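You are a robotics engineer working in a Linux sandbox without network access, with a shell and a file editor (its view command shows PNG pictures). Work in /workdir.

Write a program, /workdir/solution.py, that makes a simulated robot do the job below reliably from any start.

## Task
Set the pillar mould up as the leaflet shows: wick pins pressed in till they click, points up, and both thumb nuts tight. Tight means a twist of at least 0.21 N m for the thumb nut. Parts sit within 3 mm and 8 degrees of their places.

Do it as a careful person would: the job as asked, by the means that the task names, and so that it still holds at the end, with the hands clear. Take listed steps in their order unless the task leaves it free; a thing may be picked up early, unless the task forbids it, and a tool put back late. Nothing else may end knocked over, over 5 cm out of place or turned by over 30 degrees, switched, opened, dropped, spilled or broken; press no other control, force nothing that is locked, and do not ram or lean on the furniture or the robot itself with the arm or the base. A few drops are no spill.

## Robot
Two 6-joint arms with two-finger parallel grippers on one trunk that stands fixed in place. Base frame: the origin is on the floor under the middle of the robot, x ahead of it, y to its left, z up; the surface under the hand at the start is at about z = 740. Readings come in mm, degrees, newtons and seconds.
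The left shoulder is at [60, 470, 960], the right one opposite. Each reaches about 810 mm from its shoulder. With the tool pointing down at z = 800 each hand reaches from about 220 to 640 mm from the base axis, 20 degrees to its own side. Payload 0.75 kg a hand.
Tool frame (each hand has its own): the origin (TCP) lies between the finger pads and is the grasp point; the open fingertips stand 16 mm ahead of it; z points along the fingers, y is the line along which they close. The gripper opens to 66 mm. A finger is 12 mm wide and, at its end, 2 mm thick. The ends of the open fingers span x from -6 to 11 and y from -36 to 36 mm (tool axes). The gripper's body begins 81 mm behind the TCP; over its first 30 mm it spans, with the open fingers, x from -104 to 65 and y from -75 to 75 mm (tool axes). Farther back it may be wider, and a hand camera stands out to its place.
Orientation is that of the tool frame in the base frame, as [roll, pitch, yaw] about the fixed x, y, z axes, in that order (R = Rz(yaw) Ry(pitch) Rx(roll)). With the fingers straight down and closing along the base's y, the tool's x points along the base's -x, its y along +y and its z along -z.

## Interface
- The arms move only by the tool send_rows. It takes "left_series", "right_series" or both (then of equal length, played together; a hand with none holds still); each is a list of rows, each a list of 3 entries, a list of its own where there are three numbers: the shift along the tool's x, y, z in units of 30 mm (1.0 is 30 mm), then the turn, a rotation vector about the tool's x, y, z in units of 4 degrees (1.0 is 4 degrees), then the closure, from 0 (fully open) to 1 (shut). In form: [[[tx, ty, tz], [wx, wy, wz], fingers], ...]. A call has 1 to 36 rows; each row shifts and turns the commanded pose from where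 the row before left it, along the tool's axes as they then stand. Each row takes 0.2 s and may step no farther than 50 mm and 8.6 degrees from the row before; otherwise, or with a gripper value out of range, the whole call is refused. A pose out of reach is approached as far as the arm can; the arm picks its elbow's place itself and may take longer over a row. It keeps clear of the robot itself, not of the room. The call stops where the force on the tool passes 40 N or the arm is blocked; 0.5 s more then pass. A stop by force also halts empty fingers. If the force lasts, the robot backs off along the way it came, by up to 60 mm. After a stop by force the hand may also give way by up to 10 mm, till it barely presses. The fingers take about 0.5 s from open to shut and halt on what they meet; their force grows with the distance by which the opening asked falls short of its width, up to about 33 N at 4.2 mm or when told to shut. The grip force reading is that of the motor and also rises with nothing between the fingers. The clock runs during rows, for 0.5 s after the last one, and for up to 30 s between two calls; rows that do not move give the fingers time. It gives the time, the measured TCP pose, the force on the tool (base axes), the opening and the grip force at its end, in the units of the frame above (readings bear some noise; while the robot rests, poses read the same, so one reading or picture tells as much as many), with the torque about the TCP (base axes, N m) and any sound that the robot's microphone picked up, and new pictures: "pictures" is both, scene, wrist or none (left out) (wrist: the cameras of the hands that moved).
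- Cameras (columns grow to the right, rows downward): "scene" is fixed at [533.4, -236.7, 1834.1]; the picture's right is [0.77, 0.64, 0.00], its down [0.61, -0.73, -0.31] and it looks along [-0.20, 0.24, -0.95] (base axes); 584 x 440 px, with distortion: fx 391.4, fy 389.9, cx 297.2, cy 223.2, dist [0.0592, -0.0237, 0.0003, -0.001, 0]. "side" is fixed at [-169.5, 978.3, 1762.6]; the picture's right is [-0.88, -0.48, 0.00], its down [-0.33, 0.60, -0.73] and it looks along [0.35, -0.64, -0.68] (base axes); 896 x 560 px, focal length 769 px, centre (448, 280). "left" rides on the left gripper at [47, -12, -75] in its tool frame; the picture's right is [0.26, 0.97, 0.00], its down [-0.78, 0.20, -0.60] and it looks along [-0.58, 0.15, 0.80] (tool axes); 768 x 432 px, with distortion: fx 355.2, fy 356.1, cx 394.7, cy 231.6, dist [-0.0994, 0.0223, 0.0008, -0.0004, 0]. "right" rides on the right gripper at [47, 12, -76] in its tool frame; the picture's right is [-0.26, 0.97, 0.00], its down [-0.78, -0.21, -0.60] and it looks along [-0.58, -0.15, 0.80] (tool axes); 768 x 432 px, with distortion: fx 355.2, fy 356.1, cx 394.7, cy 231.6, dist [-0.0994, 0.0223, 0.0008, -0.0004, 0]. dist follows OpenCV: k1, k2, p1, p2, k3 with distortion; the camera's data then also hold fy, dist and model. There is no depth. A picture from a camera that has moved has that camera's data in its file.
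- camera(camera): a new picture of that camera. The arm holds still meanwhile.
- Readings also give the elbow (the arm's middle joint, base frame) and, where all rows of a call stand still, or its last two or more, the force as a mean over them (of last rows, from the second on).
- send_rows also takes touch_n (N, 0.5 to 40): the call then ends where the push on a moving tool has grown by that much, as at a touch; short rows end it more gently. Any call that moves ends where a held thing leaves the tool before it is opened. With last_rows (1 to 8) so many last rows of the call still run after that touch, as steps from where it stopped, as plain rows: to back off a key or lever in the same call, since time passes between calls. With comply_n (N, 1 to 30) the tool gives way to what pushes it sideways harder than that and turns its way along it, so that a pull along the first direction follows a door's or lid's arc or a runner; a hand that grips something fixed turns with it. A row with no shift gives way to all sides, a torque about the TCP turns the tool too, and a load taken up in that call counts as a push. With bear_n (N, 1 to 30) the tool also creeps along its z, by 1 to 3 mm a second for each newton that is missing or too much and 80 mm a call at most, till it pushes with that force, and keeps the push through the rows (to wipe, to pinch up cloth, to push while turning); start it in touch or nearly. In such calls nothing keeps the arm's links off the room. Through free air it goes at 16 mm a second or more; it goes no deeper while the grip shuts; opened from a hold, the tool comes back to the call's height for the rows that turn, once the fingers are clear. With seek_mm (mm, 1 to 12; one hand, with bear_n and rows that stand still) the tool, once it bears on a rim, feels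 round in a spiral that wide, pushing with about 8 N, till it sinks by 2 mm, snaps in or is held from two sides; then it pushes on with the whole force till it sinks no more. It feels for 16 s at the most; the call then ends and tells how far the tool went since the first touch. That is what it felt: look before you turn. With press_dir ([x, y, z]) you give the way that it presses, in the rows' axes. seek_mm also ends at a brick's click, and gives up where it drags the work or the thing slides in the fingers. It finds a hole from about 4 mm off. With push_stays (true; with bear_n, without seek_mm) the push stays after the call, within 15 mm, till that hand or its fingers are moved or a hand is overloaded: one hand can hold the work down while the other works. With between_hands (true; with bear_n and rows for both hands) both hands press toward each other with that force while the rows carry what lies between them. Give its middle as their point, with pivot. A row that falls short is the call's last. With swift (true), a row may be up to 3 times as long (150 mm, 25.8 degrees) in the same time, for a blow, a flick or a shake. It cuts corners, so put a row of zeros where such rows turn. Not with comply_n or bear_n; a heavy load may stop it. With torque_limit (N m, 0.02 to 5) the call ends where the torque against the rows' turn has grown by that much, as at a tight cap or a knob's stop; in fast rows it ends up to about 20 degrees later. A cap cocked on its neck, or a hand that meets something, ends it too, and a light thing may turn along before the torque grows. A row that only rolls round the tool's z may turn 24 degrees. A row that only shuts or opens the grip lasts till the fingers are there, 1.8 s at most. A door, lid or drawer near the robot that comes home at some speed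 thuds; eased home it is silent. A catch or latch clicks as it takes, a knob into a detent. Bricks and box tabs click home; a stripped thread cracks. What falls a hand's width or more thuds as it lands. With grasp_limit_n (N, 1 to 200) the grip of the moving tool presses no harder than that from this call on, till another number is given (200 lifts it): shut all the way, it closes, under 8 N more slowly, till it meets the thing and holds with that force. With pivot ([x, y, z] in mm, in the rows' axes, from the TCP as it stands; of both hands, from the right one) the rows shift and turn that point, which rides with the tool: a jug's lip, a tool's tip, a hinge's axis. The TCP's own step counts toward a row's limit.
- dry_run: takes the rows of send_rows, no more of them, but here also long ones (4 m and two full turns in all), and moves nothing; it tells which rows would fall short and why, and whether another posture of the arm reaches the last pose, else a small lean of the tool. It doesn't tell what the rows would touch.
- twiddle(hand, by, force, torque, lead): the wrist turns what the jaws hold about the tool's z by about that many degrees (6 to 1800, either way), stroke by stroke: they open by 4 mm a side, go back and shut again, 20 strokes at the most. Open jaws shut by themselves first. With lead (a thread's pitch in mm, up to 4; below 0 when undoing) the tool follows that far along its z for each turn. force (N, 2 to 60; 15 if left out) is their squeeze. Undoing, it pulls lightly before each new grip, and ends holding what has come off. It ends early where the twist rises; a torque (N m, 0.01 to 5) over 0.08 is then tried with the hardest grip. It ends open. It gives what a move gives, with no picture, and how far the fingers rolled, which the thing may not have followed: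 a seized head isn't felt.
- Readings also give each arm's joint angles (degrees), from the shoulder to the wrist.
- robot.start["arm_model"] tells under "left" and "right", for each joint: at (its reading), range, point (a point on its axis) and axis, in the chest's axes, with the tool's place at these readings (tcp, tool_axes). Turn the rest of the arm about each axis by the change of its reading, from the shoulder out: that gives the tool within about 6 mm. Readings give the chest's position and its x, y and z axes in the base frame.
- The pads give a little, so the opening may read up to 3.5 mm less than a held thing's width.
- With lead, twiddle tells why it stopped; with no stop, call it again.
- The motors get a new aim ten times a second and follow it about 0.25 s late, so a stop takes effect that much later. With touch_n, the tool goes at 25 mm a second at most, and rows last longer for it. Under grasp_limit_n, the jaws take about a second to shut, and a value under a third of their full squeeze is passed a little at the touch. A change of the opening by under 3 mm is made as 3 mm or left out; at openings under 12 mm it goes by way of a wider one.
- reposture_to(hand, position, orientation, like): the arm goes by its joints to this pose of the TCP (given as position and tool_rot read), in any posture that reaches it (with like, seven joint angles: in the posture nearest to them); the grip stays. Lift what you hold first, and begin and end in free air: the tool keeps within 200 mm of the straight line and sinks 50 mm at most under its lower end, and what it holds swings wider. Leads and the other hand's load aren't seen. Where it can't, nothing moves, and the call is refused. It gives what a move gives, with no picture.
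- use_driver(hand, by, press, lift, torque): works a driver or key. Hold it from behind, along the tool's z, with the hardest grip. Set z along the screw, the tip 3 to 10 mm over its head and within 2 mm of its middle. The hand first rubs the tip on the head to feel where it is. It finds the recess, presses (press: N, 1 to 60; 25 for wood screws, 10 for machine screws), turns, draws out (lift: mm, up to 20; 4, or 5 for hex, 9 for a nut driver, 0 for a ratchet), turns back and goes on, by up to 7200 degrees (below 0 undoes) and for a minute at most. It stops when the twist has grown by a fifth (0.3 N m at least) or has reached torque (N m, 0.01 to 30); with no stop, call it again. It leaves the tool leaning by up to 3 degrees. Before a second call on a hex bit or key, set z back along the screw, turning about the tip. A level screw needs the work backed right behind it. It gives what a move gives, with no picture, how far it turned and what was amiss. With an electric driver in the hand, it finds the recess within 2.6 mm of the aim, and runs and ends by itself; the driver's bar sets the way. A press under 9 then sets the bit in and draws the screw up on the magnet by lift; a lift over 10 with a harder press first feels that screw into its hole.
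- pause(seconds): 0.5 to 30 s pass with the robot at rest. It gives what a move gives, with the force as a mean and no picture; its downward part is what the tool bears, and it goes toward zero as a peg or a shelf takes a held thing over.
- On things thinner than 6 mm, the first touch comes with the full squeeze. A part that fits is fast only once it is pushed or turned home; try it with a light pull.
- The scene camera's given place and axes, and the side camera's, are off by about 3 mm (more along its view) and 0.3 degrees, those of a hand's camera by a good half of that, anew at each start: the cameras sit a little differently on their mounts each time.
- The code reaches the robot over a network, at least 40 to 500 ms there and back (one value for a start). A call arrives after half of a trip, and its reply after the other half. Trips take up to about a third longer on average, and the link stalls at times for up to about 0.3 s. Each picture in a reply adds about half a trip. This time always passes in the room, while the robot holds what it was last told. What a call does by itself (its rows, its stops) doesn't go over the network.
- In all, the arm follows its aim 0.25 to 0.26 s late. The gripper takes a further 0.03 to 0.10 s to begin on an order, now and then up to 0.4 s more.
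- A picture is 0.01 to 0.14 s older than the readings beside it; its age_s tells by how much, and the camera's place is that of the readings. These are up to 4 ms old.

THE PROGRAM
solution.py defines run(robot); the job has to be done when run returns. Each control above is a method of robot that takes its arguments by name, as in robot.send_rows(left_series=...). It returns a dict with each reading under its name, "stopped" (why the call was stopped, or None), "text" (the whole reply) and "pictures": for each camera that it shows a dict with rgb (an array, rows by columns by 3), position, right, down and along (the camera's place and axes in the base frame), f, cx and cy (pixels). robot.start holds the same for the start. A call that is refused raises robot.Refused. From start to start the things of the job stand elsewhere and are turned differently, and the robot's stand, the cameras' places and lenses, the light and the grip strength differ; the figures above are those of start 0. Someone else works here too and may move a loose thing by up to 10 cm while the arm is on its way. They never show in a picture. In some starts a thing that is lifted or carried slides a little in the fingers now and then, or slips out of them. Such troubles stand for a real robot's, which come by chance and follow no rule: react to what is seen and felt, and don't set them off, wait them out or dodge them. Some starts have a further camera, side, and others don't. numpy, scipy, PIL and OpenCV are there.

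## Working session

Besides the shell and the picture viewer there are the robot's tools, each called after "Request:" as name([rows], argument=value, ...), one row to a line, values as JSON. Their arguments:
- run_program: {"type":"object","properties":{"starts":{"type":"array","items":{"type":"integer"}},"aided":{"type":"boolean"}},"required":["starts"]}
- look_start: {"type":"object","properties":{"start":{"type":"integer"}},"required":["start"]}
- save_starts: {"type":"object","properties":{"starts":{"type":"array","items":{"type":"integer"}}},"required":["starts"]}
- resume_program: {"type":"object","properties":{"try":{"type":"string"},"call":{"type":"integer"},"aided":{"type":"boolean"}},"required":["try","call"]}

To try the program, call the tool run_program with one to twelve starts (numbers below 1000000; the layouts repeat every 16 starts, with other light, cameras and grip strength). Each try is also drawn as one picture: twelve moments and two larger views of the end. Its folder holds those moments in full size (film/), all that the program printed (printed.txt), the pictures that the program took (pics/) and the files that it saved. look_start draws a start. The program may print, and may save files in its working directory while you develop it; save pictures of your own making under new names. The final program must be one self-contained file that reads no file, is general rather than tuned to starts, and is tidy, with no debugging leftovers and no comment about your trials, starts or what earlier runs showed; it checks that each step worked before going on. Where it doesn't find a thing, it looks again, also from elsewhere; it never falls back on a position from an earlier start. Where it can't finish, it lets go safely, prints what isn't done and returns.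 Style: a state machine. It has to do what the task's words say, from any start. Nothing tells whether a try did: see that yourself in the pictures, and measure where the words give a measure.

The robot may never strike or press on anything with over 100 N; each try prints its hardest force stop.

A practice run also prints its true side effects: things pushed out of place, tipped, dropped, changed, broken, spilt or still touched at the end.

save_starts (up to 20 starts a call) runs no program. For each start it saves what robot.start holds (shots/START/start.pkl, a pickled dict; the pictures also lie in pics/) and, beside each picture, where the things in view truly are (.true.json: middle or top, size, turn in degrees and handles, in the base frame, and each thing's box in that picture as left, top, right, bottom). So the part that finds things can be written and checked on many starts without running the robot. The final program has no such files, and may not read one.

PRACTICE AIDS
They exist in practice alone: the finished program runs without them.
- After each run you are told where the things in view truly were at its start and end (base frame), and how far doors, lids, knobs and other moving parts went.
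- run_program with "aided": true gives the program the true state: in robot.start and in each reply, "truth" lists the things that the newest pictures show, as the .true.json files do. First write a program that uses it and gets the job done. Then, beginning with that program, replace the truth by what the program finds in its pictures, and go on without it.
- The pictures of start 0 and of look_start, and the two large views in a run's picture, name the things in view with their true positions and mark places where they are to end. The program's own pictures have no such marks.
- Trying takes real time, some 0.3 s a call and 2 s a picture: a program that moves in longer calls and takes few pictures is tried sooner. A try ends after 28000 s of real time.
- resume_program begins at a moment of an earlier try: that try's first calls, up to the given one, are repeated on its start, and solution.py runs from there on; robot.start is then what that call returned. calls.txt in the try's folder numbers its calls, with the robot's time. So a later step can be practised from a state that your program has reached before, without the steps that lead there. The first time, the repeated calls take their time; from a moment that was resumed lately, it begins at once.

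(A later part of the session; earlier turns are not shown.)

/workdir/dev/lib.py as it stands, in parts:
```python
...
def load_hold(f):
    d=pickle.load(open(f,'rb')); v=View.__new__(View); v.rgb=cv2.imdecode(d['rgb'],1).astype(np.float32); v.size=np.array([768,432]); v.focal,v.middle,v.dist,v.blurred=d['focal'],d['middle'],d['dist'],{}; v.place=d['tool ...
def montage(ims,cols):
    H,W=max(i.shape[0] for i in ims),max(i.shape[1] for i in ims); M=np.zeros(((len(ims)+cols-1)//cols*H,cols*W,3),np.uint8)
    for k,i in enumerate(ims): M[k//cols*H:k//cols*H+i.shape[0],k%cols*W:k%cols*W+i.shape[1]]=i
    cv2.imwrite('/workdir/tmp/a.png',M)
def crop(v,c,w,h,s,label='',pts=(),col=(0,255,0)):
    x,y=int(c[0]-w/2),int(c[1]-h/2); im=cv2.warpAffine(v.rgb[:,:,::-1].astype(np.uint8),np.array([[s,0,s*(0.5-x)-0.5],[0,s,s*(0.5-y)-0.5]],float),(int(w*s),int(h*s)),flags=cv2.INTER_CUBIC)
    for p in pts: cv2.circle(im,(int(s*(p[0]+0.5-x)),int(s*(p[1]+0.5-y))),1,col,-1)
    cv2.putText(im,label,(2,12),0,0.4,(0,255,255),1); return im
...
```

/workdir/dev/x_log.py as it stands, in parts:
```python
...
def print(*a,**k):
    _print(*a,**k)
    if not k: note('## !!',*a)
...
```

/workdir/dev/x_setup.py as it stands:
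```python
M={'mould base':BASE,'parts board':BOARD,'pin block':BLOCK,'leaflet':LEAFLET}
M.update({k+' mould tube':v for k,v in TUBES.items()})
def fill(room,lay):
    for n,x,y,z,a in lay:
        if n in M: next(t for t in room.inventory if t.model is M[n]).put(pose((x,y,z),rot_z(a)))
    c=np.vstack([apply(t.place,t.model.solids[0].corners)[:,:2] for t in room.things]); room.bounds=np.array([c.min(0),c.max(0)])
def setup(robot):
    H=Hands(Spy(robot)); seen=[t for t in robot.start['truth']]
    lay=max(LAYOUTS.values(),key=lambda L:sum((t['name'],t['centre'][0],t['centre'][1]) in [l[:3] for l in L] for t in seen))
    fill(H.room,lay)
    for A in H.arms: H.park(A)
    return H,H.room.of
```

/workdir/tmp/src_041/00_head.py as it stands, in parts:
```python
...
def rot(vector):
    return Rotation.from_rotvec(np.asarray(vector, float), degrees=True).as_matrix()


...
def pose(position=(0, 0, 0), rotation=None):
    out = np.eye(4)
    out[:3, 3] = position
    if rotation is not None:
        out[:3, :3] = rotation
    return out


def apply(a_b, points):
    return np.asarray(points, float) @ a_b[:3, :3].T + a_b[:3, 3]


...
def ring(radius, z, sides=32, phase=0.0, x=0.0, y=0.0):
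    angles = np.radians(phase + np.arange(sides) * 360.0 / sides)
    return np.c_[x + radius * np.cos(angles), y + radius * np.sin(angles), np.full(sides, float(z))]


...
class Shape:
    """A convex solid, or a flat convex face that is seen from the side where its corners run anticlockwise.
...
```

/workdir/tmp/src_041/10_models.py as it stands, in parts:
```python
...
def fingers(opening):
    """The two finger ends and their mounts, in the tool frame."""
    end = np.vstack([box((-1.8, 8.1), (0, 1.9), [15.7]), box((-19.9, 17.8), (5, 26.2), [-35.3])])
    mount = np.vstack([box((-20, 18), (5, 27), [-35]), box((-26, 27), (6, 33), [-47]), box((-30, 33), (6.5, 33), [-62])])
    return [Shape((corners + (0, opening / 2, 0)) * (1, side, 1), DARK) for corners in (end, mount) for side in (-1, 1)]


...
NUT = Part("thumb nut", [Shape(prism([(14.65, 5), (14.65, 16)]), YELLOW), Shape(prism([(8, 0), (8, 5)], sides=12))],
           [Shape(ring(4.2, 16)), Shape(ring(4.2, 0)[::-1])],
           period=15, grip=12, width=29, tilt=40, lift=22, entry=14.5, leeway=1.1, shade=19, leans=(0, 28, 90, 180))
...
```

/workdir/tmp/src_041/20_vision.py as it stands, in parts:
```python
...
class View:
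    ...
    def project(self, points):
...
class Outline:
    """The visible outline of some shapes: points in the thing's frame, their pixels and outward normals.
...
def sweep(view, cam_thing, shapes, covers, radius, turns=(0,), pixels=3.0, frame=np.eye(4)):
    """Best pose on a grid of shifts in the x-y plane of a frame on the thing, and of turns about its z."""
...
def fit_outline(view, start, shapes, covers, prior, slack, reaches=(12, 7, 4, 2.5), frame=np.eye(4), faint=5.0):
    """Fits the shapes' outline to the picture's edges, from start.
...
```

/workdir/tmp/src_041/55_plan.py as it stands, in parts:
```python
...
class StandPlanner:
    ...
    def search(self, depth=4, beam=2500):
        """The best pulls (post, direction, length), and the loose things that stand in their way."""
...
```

```bash
cd /workdir/dev; cat > t.py <<'EOF'
from lib import *
d,v=load_hold('../runs/041_start185/hold_0490.pkl')
prior,pads=inv(d['mount'])@d['hold'],inv(d['hold'])@pose((2,0,10),rot((90,0,0)))
covers=[(inv(d['mount']),s) for s in fingers(d['opening'])]+[(None,s) for s in NUT.solids]
ims=[]
for marks in (NUT.marks,NUT.marks+[Shape(ring(14.5,16))],NUT.marks+[Shape(ring(14.5,16)),NUT.solids[1]]):
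  for t in range(-24,25,4):
    s=sweep(v,prior,marks,covers,14,(t,),3.0,pads); f=fit_outline(v,s,marks,covers,s,(1.5,1.5,.3,.2,.2,2),(6,4,2.5,2.5),pads)
    print(t,'%.2f'%f.share,end=' | ')
    if t in(-16,-12,12,16): ims.append(crop(v,v.project(apply(prior,(0,0,8))),160,130,2.4,'%d %.2f'%(t,f.share),Outline(v,f.pose,marks,covers,3).pixels))
  print()
montage(ims,4)
EOF
python3 t.py
```

```text
-24 0.26 | -20 0.25 | -16 0.26 | -12 0.25 | -8 0.39 | -4 0.45 | 0 0.47 | 4 0.35 | 8 0.25 | 12 0.33 | 16 0.26 | 20 0.23 | 24 0.35 | 
-24 0.22 | -20 0.25 | -16 0.27 | -12 0.30 | -8 0.32 | -4 0.39 | 0 0.39 | 4 0.34 | 8 0.28 | 12 0.27 | 16 0.30 | 20 0.34 | 24 0.36 | 
-24 0.16 | -20 0.31 | -16 0.29 | -12 0.29 | -8 0.32 | -4 0.39 | 0 0.39 | 4 0.34 | 8 0.28 | 12 0.27 | 16 0.30 | 20 0.34 | 24 0.36 | 
```

View /workdir/tmp/a.png

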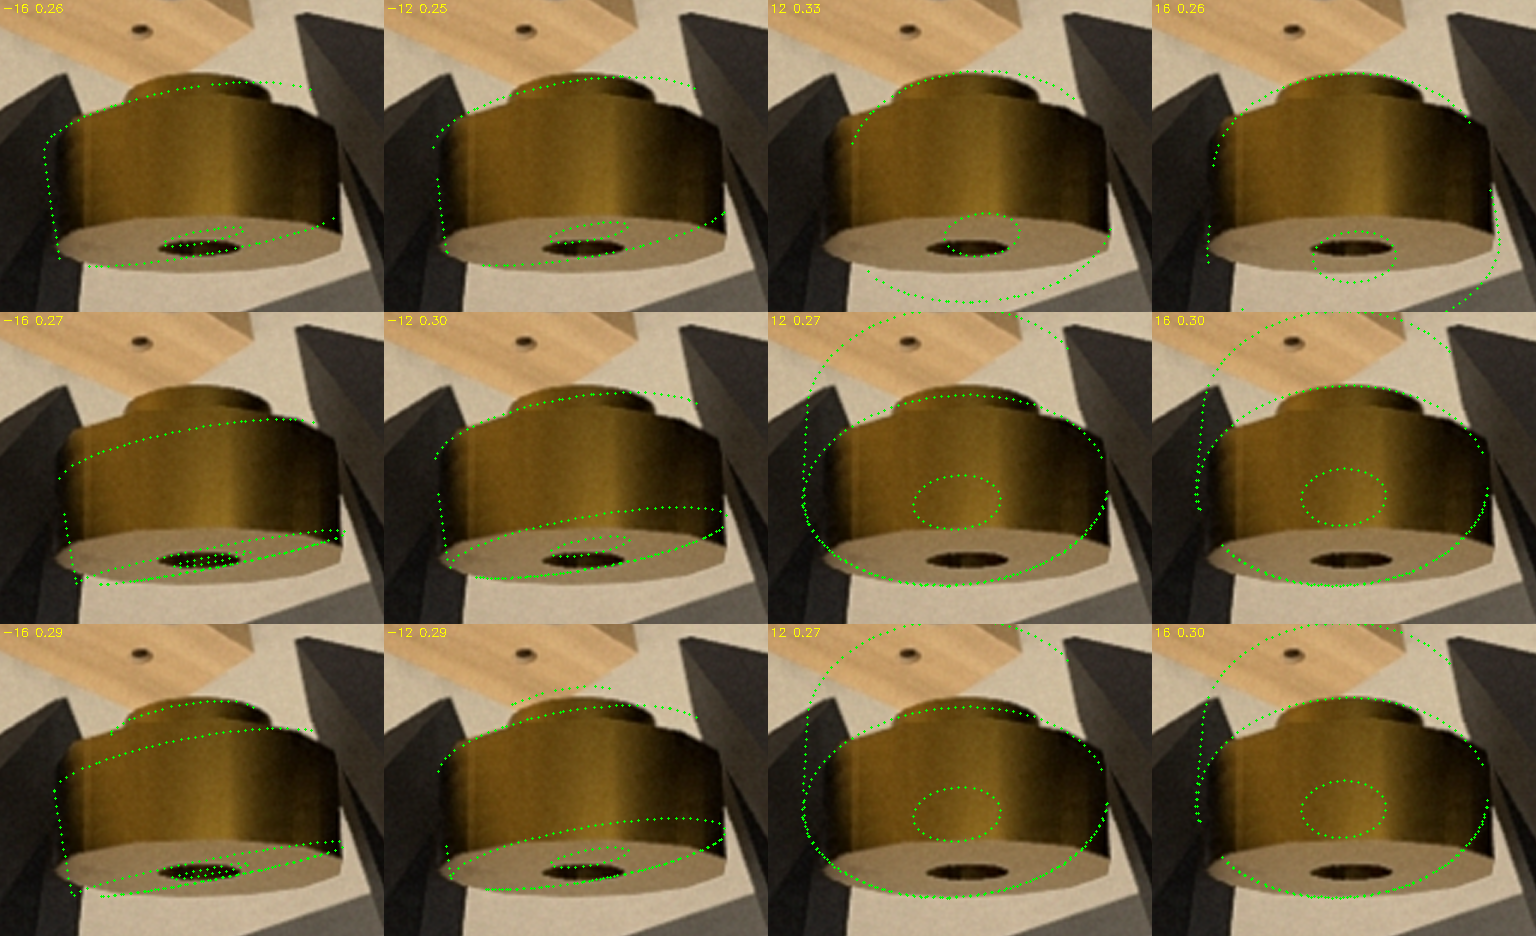

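```bash
cd /workdir; python3 - <<'EOF'
import glob,re
for f in sorted(glob.glob('runs/0[2-4]*/log.txt')):
    fresh=False
    for l in open(f):
        if 'glide<pick' in l: fresh=True
        m=re.search(r'hold ([a-z ]+) (\d\.\d\d) \d+ slid \[(.*?)\] \[(.*?)\]',l)
        if m and fresh:
            v=[float(x) for x in m[3].split()]; fresh=False
            if max(map(abs,v))>3.2 and 'pin' not in m[1]: print(f[5:-8],l.split()[0],m[1],m[2],v,m[4])
EOF
grep -l "left the tool" runs/*/log.txt runs/*/printed.txt | head -30
```

```text
025_start5 344 square tube 0.69 [1.3, 0.1, 5.9]  0.  -0.7  0. 
029_start17 415 bridge bar 0.99 [-5.1, 0.0, 3.4] -0.  0.  0.
029_start28 88 square tube 0.87 [0.9, -0.0, -4.0]  0.2 -0.8  0.1
029_start29 338 hexagonal tube 0.95 [-0.6, -0.2, 5.6] -0.   0.9  0. 
030_start32 626 bridge bar 0.83 [10.0, -0.1, -5.5] -0.  -0.4  0. 
030_start36 260 hexagonal tube 0.91 [-0.1, -0.1, 5.0] -0.1  0.2 -0. 
030_start36 285 square tube 0.81 [1.7, -0.2, -4.3] -0.2 -1.2  0.2
030_start44 268 square tube 0.82 [1.1, -0.0, -4.0]  0.2 -0.3 -0. 
030_start44 530 thumb nut 0.86 [0.4, -0.2, 11.1]  0.  -0.3  0. 
030_start46 242 square tube 0.69 [2.0, 0.4, 4.0] -0.  -0.9  0.1
030_start46 271 round tube 0.98 [-2.0, 0.1, 3.6] -0.4 -0.   0.1
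030_start46 510 thumb nut 0.94 [0.3, -0.0, 3.8] -0.   1.2  0. 
031_start49 315 round tube 0.96 [0.8, -0.1, 14.1] -0.2 -0.6  0. 
031_start50 219 square tube 0.91 [-0.4, -0.2, 4.7] 0.2 0.5 0. 
031_start59 263 hexagonal tube 0.89 [-0.7, -0.1, 6.2] -0.   0.5 -0. 
031_start62 245 square tube 0.69 [-1.5, -0.0, 4.5]  0.2 -1.7  0.2
034_start67 346 bridge bar 0.98 [-0.2, -0.2, 3.8] -0.   0.4 -0.1
034_start68 288 square tube 0.97 [1.7, -0.5, -3.8] -0.1 -0.   0.1
034_start68 320 square tube 0.86 [-0.7, -0.1, 5.3]  0.  -0.   0.1
034_start69 76 round tube 0.65 [1.3, -0.2, 5.1]  0.  -1.1  0. 
035_start98 187 square tube 0.87 [0.0, -0.1, 3.6] 0.1 0.3 0. 
035_start98 338 bridge bar 1.00 [3.8, -0.1, -2.9] -0.4 -0.9 -0.6
035_start99 207 square tube 0.90 [-0.4, 0.0, 3.9] -0.   0.4  0.3
037_start114 250 round tube 0.89 [-0.6, -0.1, 6.0] -0.  -0.4  0. 
037_start127 200 square tube 0.96 [-0.5, -0.2, 4.3] -0.1  0.5 -0.1
039_start140 409 hexagonal tube 0.89 [-0.3, -0.2, 5.8] -0.   0.4  0. 
039_start140 582 thumb nut 0.78 [-0.1, -0.0, 3.6]  0.  -0.8 -0. 
039_start141 268 hexagonal tube 0.91 [0.8, 0.0, 4.1] -0.1  0.7  0. 
039_start143 251 round tube 0.93 [4.3, -0.2, 10.1]  0.  -0.7 -0. 
039_start143 329 hexagonal tube 0.94 [0.3, -0.2, 4.4]  0.   0.3 -0. 
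039_start145 244 square tube 0.71 [1.0, -0.9, 6.4]  0.  -0.5 -0. 
039_start148 247 hexagonal tube 0.90 [-0.3, -0.1, 5.1]  0.  -0.2  0. 
039_start148 276 square tube 0.96 [-3.9, 0.0, 7.9] -0.2  0.   0.4
039_start152 221 square tube 0.86 [-0.4, 0.0, 6.4] 0.  0.5 0.2
040_start171 238 hexagonal tube 0.96 [1.1, 0.0, 14.5] -0.1 -0.2  0.1
041_start180 268 square tube 0.92 [-2.4, 0.1, 4.2] -0.3 -0.5  0.5
041_start181 365 square tube 0.89 [-2.0, 0.1, 4.0]  0.4 -0.8 -0.4
041_start184 297 hexagonal tube 0.91 [-0.3, -0.2, 4.6]  0.2  0.3 -0.1
041_start186 259 round tube 0.92 [-0.4, 0.0, 4.3] -0.1 -0.1 -0. 
runs/021_start2/log.txt
runs/029_start29/log.txt
runs/031_start49/log.txt
runs/031_start51/log.txt
runs/034_start78/log.txt
runs/035_start104/log.txt
runs/035_start106/log.txt
runs/037_start128/log.txt
runs/038_start128/log.txt
runs/039_start140/log.txt
runs/039_start141/log.txt
runs/039_start150/log.txt
runs/040_start162/log.txt
runs/040_start171/log.txt
runs/006_start0/printed.txt
runs/007_start0/printed.txt
```

```bash
cd /workdir && wc -l src/*.py && cat src/00_head.py src/10_models.py
```

```text
   171 src/00_head.py
   110 src/10_models.py
   175 src/20_vision.py
    44 src/25_held.py
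   236 src/30_arm.py
   243 src/40_room.py
   101 src/45_survey.py
    89 src/47_fallen.py
    30 src/50_calibrate.py
   186 src/55_plan.py
   474 src/60_skills.py
   231 src/80_job.py
  2090 total
"""Sets up the pillar mould: wick pins, tubes, bridge bar, washers and thumb nuts.

Lengths are in mm and angles in degrees. Poses are 4 x 4 matrices; a_b maps frame b into frame a.
"""
import enum
import itertools
import re

import cv2
import numpy as np
from numpy.linalg import inv
from scipy import ndimage
from scipy.optimize import least_squares
from scipy.spatial import ConvexHull
from scipy.spatial.transform import Rotation


# ---------------------------------------------------------------- geometry

X_AXIS, Y_AXIS, Z_AXIS = np.eye(3)


def rot(vector):
    return Rotation.from_rotvec(np.asarray(vector, float), degrees=True).as_matrix()


def rotvec(matrix):
    return Rotation.from_matrix(matrix).as_rotvec(degrees=True)


def rot_y(angle):
    c, s = np.cos(np.radians(angle)), np.sin(np.radians(angle))
    return np.array([[c, 0, s], [0, 1, 0], [-s, 0, c]])


def rot_z(angle):
    c, s = np.cos(np.radians(angle)), np.sin(np.radians(angle))
    return np.array([[c, -s, 0], [s, c, 0], [0, 0, 1]])


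def pose(position=(0, 0, 0), rotation=None):
    out = np.eye(4)
    out[:3, 3] = position
    if rotation is not None:
        out[:3, :3] = rotation
    return out


def apply(a_b, points):
    return np.asarray(points, float) @ a_b[:3, :3].T + a_b[:3, 3]


def unit(vector):
    vector = np.asarray(vector, float)
    return vector / (np.linalg.norm(vector, axis=-1, keepdims=True) + 1e-12)


def norm(vector):
    return float(np.linalg.norm(vector))


def wrap(angle, period=360.0):
    return (angle + period / 2) % period - period / 2


def bearing(vector):
    return float(np.degrees(np.arctan2(vector[1], vector[0])))


def heading(angle):
    return np.array([np.cos(np.radians(angle)), np.sin(np.radians(angle)), 0.0])


def yaw_of(a_b):
    return bearing(a_b[:3, 0])


def twist_of(a_b):
    return np.r_[a_b[:3, 3], rotvec(a_b[:3, :3])]


def from_twist(twist):
    return pose(twist[:3], rot(twist[3:]))


def raised(a_b, height):
    return pose((0, 0, height)) @ a_b


def at_height(a_b, height):
    return raised(a_b, height - a_b[2, 3])


def levelled(a_b):
    return pose(a_b[:3, 3], rot_z(yaw_of(a_b)))


def lean_of(a_b):
    return float(np.degrees(np.arccos(np.clip(a_b[2, 2], -1, 1))))


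def ring(radius, z, sides=32, phase=0.0, x=0.0, y=0.0):
    angles = np.radians(phase + np.arange(sides) * 360.0 / sides)
    return np.c_[x + radius * np.cos(angles), y + radius * np.sin(angles), np.full(sides, float(z))]


def prism(levels, **how):
    """Corners of a solid with the given (radius, height) levels."""
    return np.vstack([ring(radius, z, **how) for radius, z in levels])


def box(xs, ys, zs):
    return np.array(list(itertools.product(xs, ys, zs)), float)


class Shape:
    """A convex solid, or a flat convex face that is seen from the side where its corners run anticlockwise.

    tint weighs the colours that are stronger inside it; its outline counts between the given heights.
    """

    def __init__(self, corners, tint=None, heights=(-np.inf, np.inf)):
        self.corners, self.heights = np.asarray(corners, float), heights
        self.tint = None if tint is None else np.asarray(tint, np.float32)
        self.centre = self.corners.mean(0)
        self.flat = np.ptp(self.corners[:, 2]) < 1e-6
        if self.flat:
            index = np.arange(len(self.corners))
            self.edges = np.c_[index, np.roll(index, -1)]
            return
        hull = ConvexHull(self.corners)
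        planes = hull.equations
        creases = [(np.delete(hull.simplices[face], k), face, other)
                   for face, others in enumerate(hull.neighbors) for k, other in enumerate(others)
                   if face < other and planes[face, :3] @ planes[other, :3] < 1 - 1e-6]
        self.edges = np.array([crease[0] for crease in creases])
        self.sides = np.array([(planes[face], planes[other]) for _, face, other in creases])
        self.planes = np.unique(planes.round(5), axis=0)

    def moved(self, a_b):
        return Shape(apply(a_b, self.corners), self.tint, np.add(self.heights, a_b[2, 3]))

    def outline(self, eye, spacing):
        """Points of the outline as seen from eye, spacing radians apart, as (edges, fractions)."""
        if self.flat:
            edges = self.edges if np.linalg.det(eye - self.corners[:3]) > 0 else self.edges[:0]
        else:
            front = self.sides @ np.r_[eye, 1] > 0
            edges = self.edges[front[:, 0] != front[:, 1]]
        spans = np.linalg.norm(unit(self.corners[edges[:, 0]] - eye) - unit(self.corners[edges[:, 1]] - eye), axis=1)
        ends = np.cumsum(spans)
        marks = np.arange(spacing / 2, ends[-1] if len(ends) else 0, spacing)
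        index = np.searchsorted(ends, marks)
        return edges[index], 1 - (ends[index] - marks) / spans[index]

    def hides(self, eye, points, margin):
        """Which points are seen through this solid, when it is grown by margin."""
        start = self.planes[:, :3] @ eye + self.planes[:, 3] - margin
        slope = (points - eye) @ self.planes[:, :3].T
        crossing = -start / np.where(np.abs(slope) < 1e-9, 1e-9, slope)
        enter = np.where(slope < 0, crossing, 0).max(1)
        leave = np.where(slope >= 0, crossing, 1).min(1)
        return np.maximum(enter, 0) < np.minimum(leave, 1)

    def bears(self, shape):
        """Whether a shape lies on this solid's surface, or just under it."""
        return self.distance(shape.centre) < 0.01 and self.distance(shape.corners).min() > -3.5

    def distance(self, points):
        """How far points are outside (a lower bound), or below zero inside."""
        return (points @ self.planes[:, :3].T + self.planes[:, 3]).max(-1)


# ---------------------------------------------------------------- the things and the gripper

TABLE = 740.0
DARK, WHITE, STEEL, THIN = (-0.33, -0.33, -0.33), (0.1, 0.2, 0.7), "steel", "thin"
RED, BLUE, WOOD, YELLOW = (0.7, -0.35, -0.35), (-0.6, 0.0, 0.4), (0.8, 0.0, -1.0), (0.25, 0.25, -1.0)


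def fingers(opening):
    """The two finger ends and their mounts, in the tool frame."""
    end = np.vstack([box((-1.8, 8.1), (0, 1.9), [15.7]), box((-19.9, 17.8), (5, 26.2), [-35.3])])
    mount = np.vstack([box((-20, 18), (5, 27), [-35]), box((-26, 27), (6, 33), [-47]), box((-30, 33), (6.5, 33), [-62])])
    return [Shape((corners + (0, opening / 2, 0)) * (1, side, 1), DARK) for corners in (end, mount) for side in (-1, 1)]


PADS = np.array([2.0, 0.0, 8.0])
PLATE_TOP, SEAT_TOP, SHOULDER, POST_TOP = 18.0, 30.0, 103.5, 139.0
SEAT_X = {"square": -72.0, "round": 0.0, "hexagonal": 72.0}
POST_X = (-122.0, 122.0)
SECTION = {"square": (4, 45.0), "round": (48, 0.0), "hexagonal": (6, 30.0)}
SEAT_RADIUS = {"square": 18.9, "round": 21.9, "hexagonal": 20.9}


def section(kind, levels, x=0.0):
    """A prism with a tube's cross-section; the levels give the distance from its axis to its walls."""
    sides, phase = SECTION[kind]
    return prism([(radius / np.cos(np.pi / sides), z) for radius, z in levels], sides=sides, phase=phase, x=x)


PLATE = Shape(box((-145, 145), (-44.9, 44.9), (0, 16.8)), DARK, (16.7, 20))
SEATS = {kind: Shape(section(kind, [(radius, 18.6), (radius, 27.2), (radius - 3, 30.4)], SEAT_X[kind]), RED)
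         for kind, radius in SEAT_RADIUS.items()}
BORES = {kind: Shape(ring(2.2, 27.4, 24, x=x), (-0.7, 0, 0)) for kind, x in SEAT_X.items()}
PILLARS = [Shape(prism([(8.9, PLATE_TOP), (8.9, SHOULDER)], x=x), None, (50, 200)) for x in POST_X]
STUDS = [Shape(prism([(4, SHOULDER), (4, 137.8), (3, POST_TOP)], x=x), None, (118, 200)) for x in POST_X]
GRIPPER = [Shape(box((-104, 65), (-75, 75), (-200, -81))), Shape(box((-35, 70), (-68, 68), (-81, -60)))]
TRUNK = [Shape(box((-200, 158), (-600, 600), (0, 888)))] + [Shape(box((-50, 170), (y - 110, y + 110), (0, 980))) for y in (-470, 470)]


class Model:
    """A kind of thing: the solids that it fills and the outlines that it is known by.

    It looks the same after a turn by period. Seen whole, at least the share plainness of its outline shows.
    """

    def __init__(self, name, solids, marks, period=360.0, plainness=0.75):
        self.name, self.solids, self.marks, self.period, self.plainness = name, solids, marks, period, plainness
        points = np.vstack([np.linspace(a, b, int(norm(b - a) / 6) + 2)
                            for solid in solids for a, b in solid.corners[solid.edges]])
        self.cloud = points[np.unique((points / 3).round(), axis=0, return_index=True)[1]]
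        self.radius = np.linalg.norm(points, axis=1).max()
        self.height = points[:, 2].max()
        self.centre = self.height / 2 * Z_AXIS


class Part(Model):
    """A kind of part that goes onto the base.

    It is held at the height grip, across width, by a tool that leans by up to tilt, and comes free of its holder
    at lift. At entry above its site it meets its guide, which forgives leeway. Before that it hovers, at least by
    headway higher, and so high that the hand's camera sees past it for the length shade.
    After a fall, its axis may lean by about any of leans.
    """

    def __init__(self, name, solids, faces, period, grip, width, tilt, lift, entry, leeway, headway=18.0, shade=0.0, leans=(0, 90)):
        super().__init__(name, solids, faces + solids[:1], period, 0.55)
        self.grip, self.width, self.tilt, self.lift = grip, width, tilt, lift
        self.entry, self.leeway, self.headway, self.shade, self.leans = entry, leeway, headway, shade, leans

    def rest(self, lean):
        """Its pose when it lies on the x-y plane with this lean, and its centre over the origin."""
        place = pose(rotation=rot_y(lean)) @ pose(-self.centre)
        return raised(place, -apply(place, self.cloud)[:, 2].min()) if lean else np.eye(4)

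    def hover(self, tilt):
        return self.entry + max(self.headway, self.shade / np.tan(np.radians(max(tilt, 0) + 18.5)))


BASE = Model("base", [PLATE, *SEATS.values(), *PILLARS, *STUDS], [*SEATS.values(), *BORES.values(), PLATE, *PILLARS, *STUDS])
TUBES = {kind: Part(kind + " tube", [Shape(section(kind, [(radius + 2.5, 0), (radius + 2.5, 85)]))],
                    [Shape(section(kind, [(radius + 0.45, z)])[::order], DARK) for z, order in ((85, 1), (0, -1))],
                    period=max(360 / SECTION[kind][0], 15), grip=78, width=2 * radius + 5, tilt=0, lift=20, entry=12, leeway=3,
                    headway=111, leans=(0, 60, 76, 90))
         for kind, radius in SEAT_RADIUS.items()}
PIN = Part("wick pin", [Shape(prism([(2, 0), (2, 104), (0.6, 110)], sides=16))], [],
           period=15, grip=64, width=4, tilt=15, lift=38, entry=12, leeway=2, shade=35)
PIN_ENDS = [Shape(PIN.solids[0].corners, None, heights) for heights in ((-1, 40), (76, 111))]
BAR = Part("bridge bar", [Shape(box((-138, 138), (-11, 11), (0, 10)), None, (0, 0))],
           [Shape([(-138, -11, 10), (138, -11, 10), (138, 11, 10), (-138, 11, 10)], BLUE)]
           + [Shape(ring(2.75, 10, x=x)) for x in SEAT_X.values()] + [Shape(ring(4.6, 10, x=x)) for x in POST_X],
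           period=180, grip=12, width=22, tilt=10, lift=25, entry=35.5, leeway=1.3, headway=24, leans=(0,))
WASHER = Part("washer", [Shape(prism([(11.1, 0), (11.1, 4)]))], [Shape(ring(4.45, 4))],
              period=15, grip=14, width=22, tilt=40, lift=20, entry=25.5, leeway=1.3, shade=15, leans=(0, 28))
NUT = Part("thumb nut", [Shape(prism([(14.65, 5), (14.65, 16)]), YELLOW), Shape(prism([(8, 0), (8, 5)], sides=12))],
           [Shape(ring(4.2, 16)), Shape(ring(4.2, 0)[::-1])],
           period=15, grip=12, width=29, tilt=40, lift=22, entry=14.5, leeway=1.1, shade=19, leans=(0, 28, 90, 180))
NUT_START, NUT_HOME = 124.5, 117.5
PIN_X, PIN_DROP = (-50.0, 0.0, 50.0), 14.0
BRICK = Shape(box((-79.8, 79.8), (-24.7, 24.7), (0, 34)), WOOD)
HOLES = [Shape(prism([(5, 32), (5, 34)], sides=12, x=x)) for x in PIN_X]
BLOCK = Model("pin block", [BRICK], [BRICK] + [Shape(ring(4, 34, x=x), DARK) for x in PIN_X], 180)
PLANK = Shape(box((-110, 110), (-75, 75), (0, 12)), WOOD)
PEG_X = {WASHER: (-81.0, -27.0), NUT: (27.0, 81.0)}
BOARD = Model("parts board", [PLANK] + [Shape(box((x - 8, x + 8), (15, 72), (12, 26))) for x in (-95, 95)]
              + [Shape(prism([(6, 12), (6, 22)], sides=8, x=x, y=-40)) for xs in PEG_X.values() for x in xs], [PLANK])
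PAGE = Shape(np.vstack([box((-210, 210), (-99, -98), [6]), box((-210, 210), (47, 48), [265])]), WHITE)
LEAFLET = Model("leaflet", [Shape(np.vstack([box((-210, 210), (-100, 97), [0]), PAGE.corners]))], [PAGE])
STOCK = {BLOCK: [(PIN, (x, 0, 8)) for x in PIN_X],
         BOARD: [(BAR, (0, 45, 26))] + [(part, (x, -40, 22)) for part, xs in PEG_X.items() for x in xs]}
```

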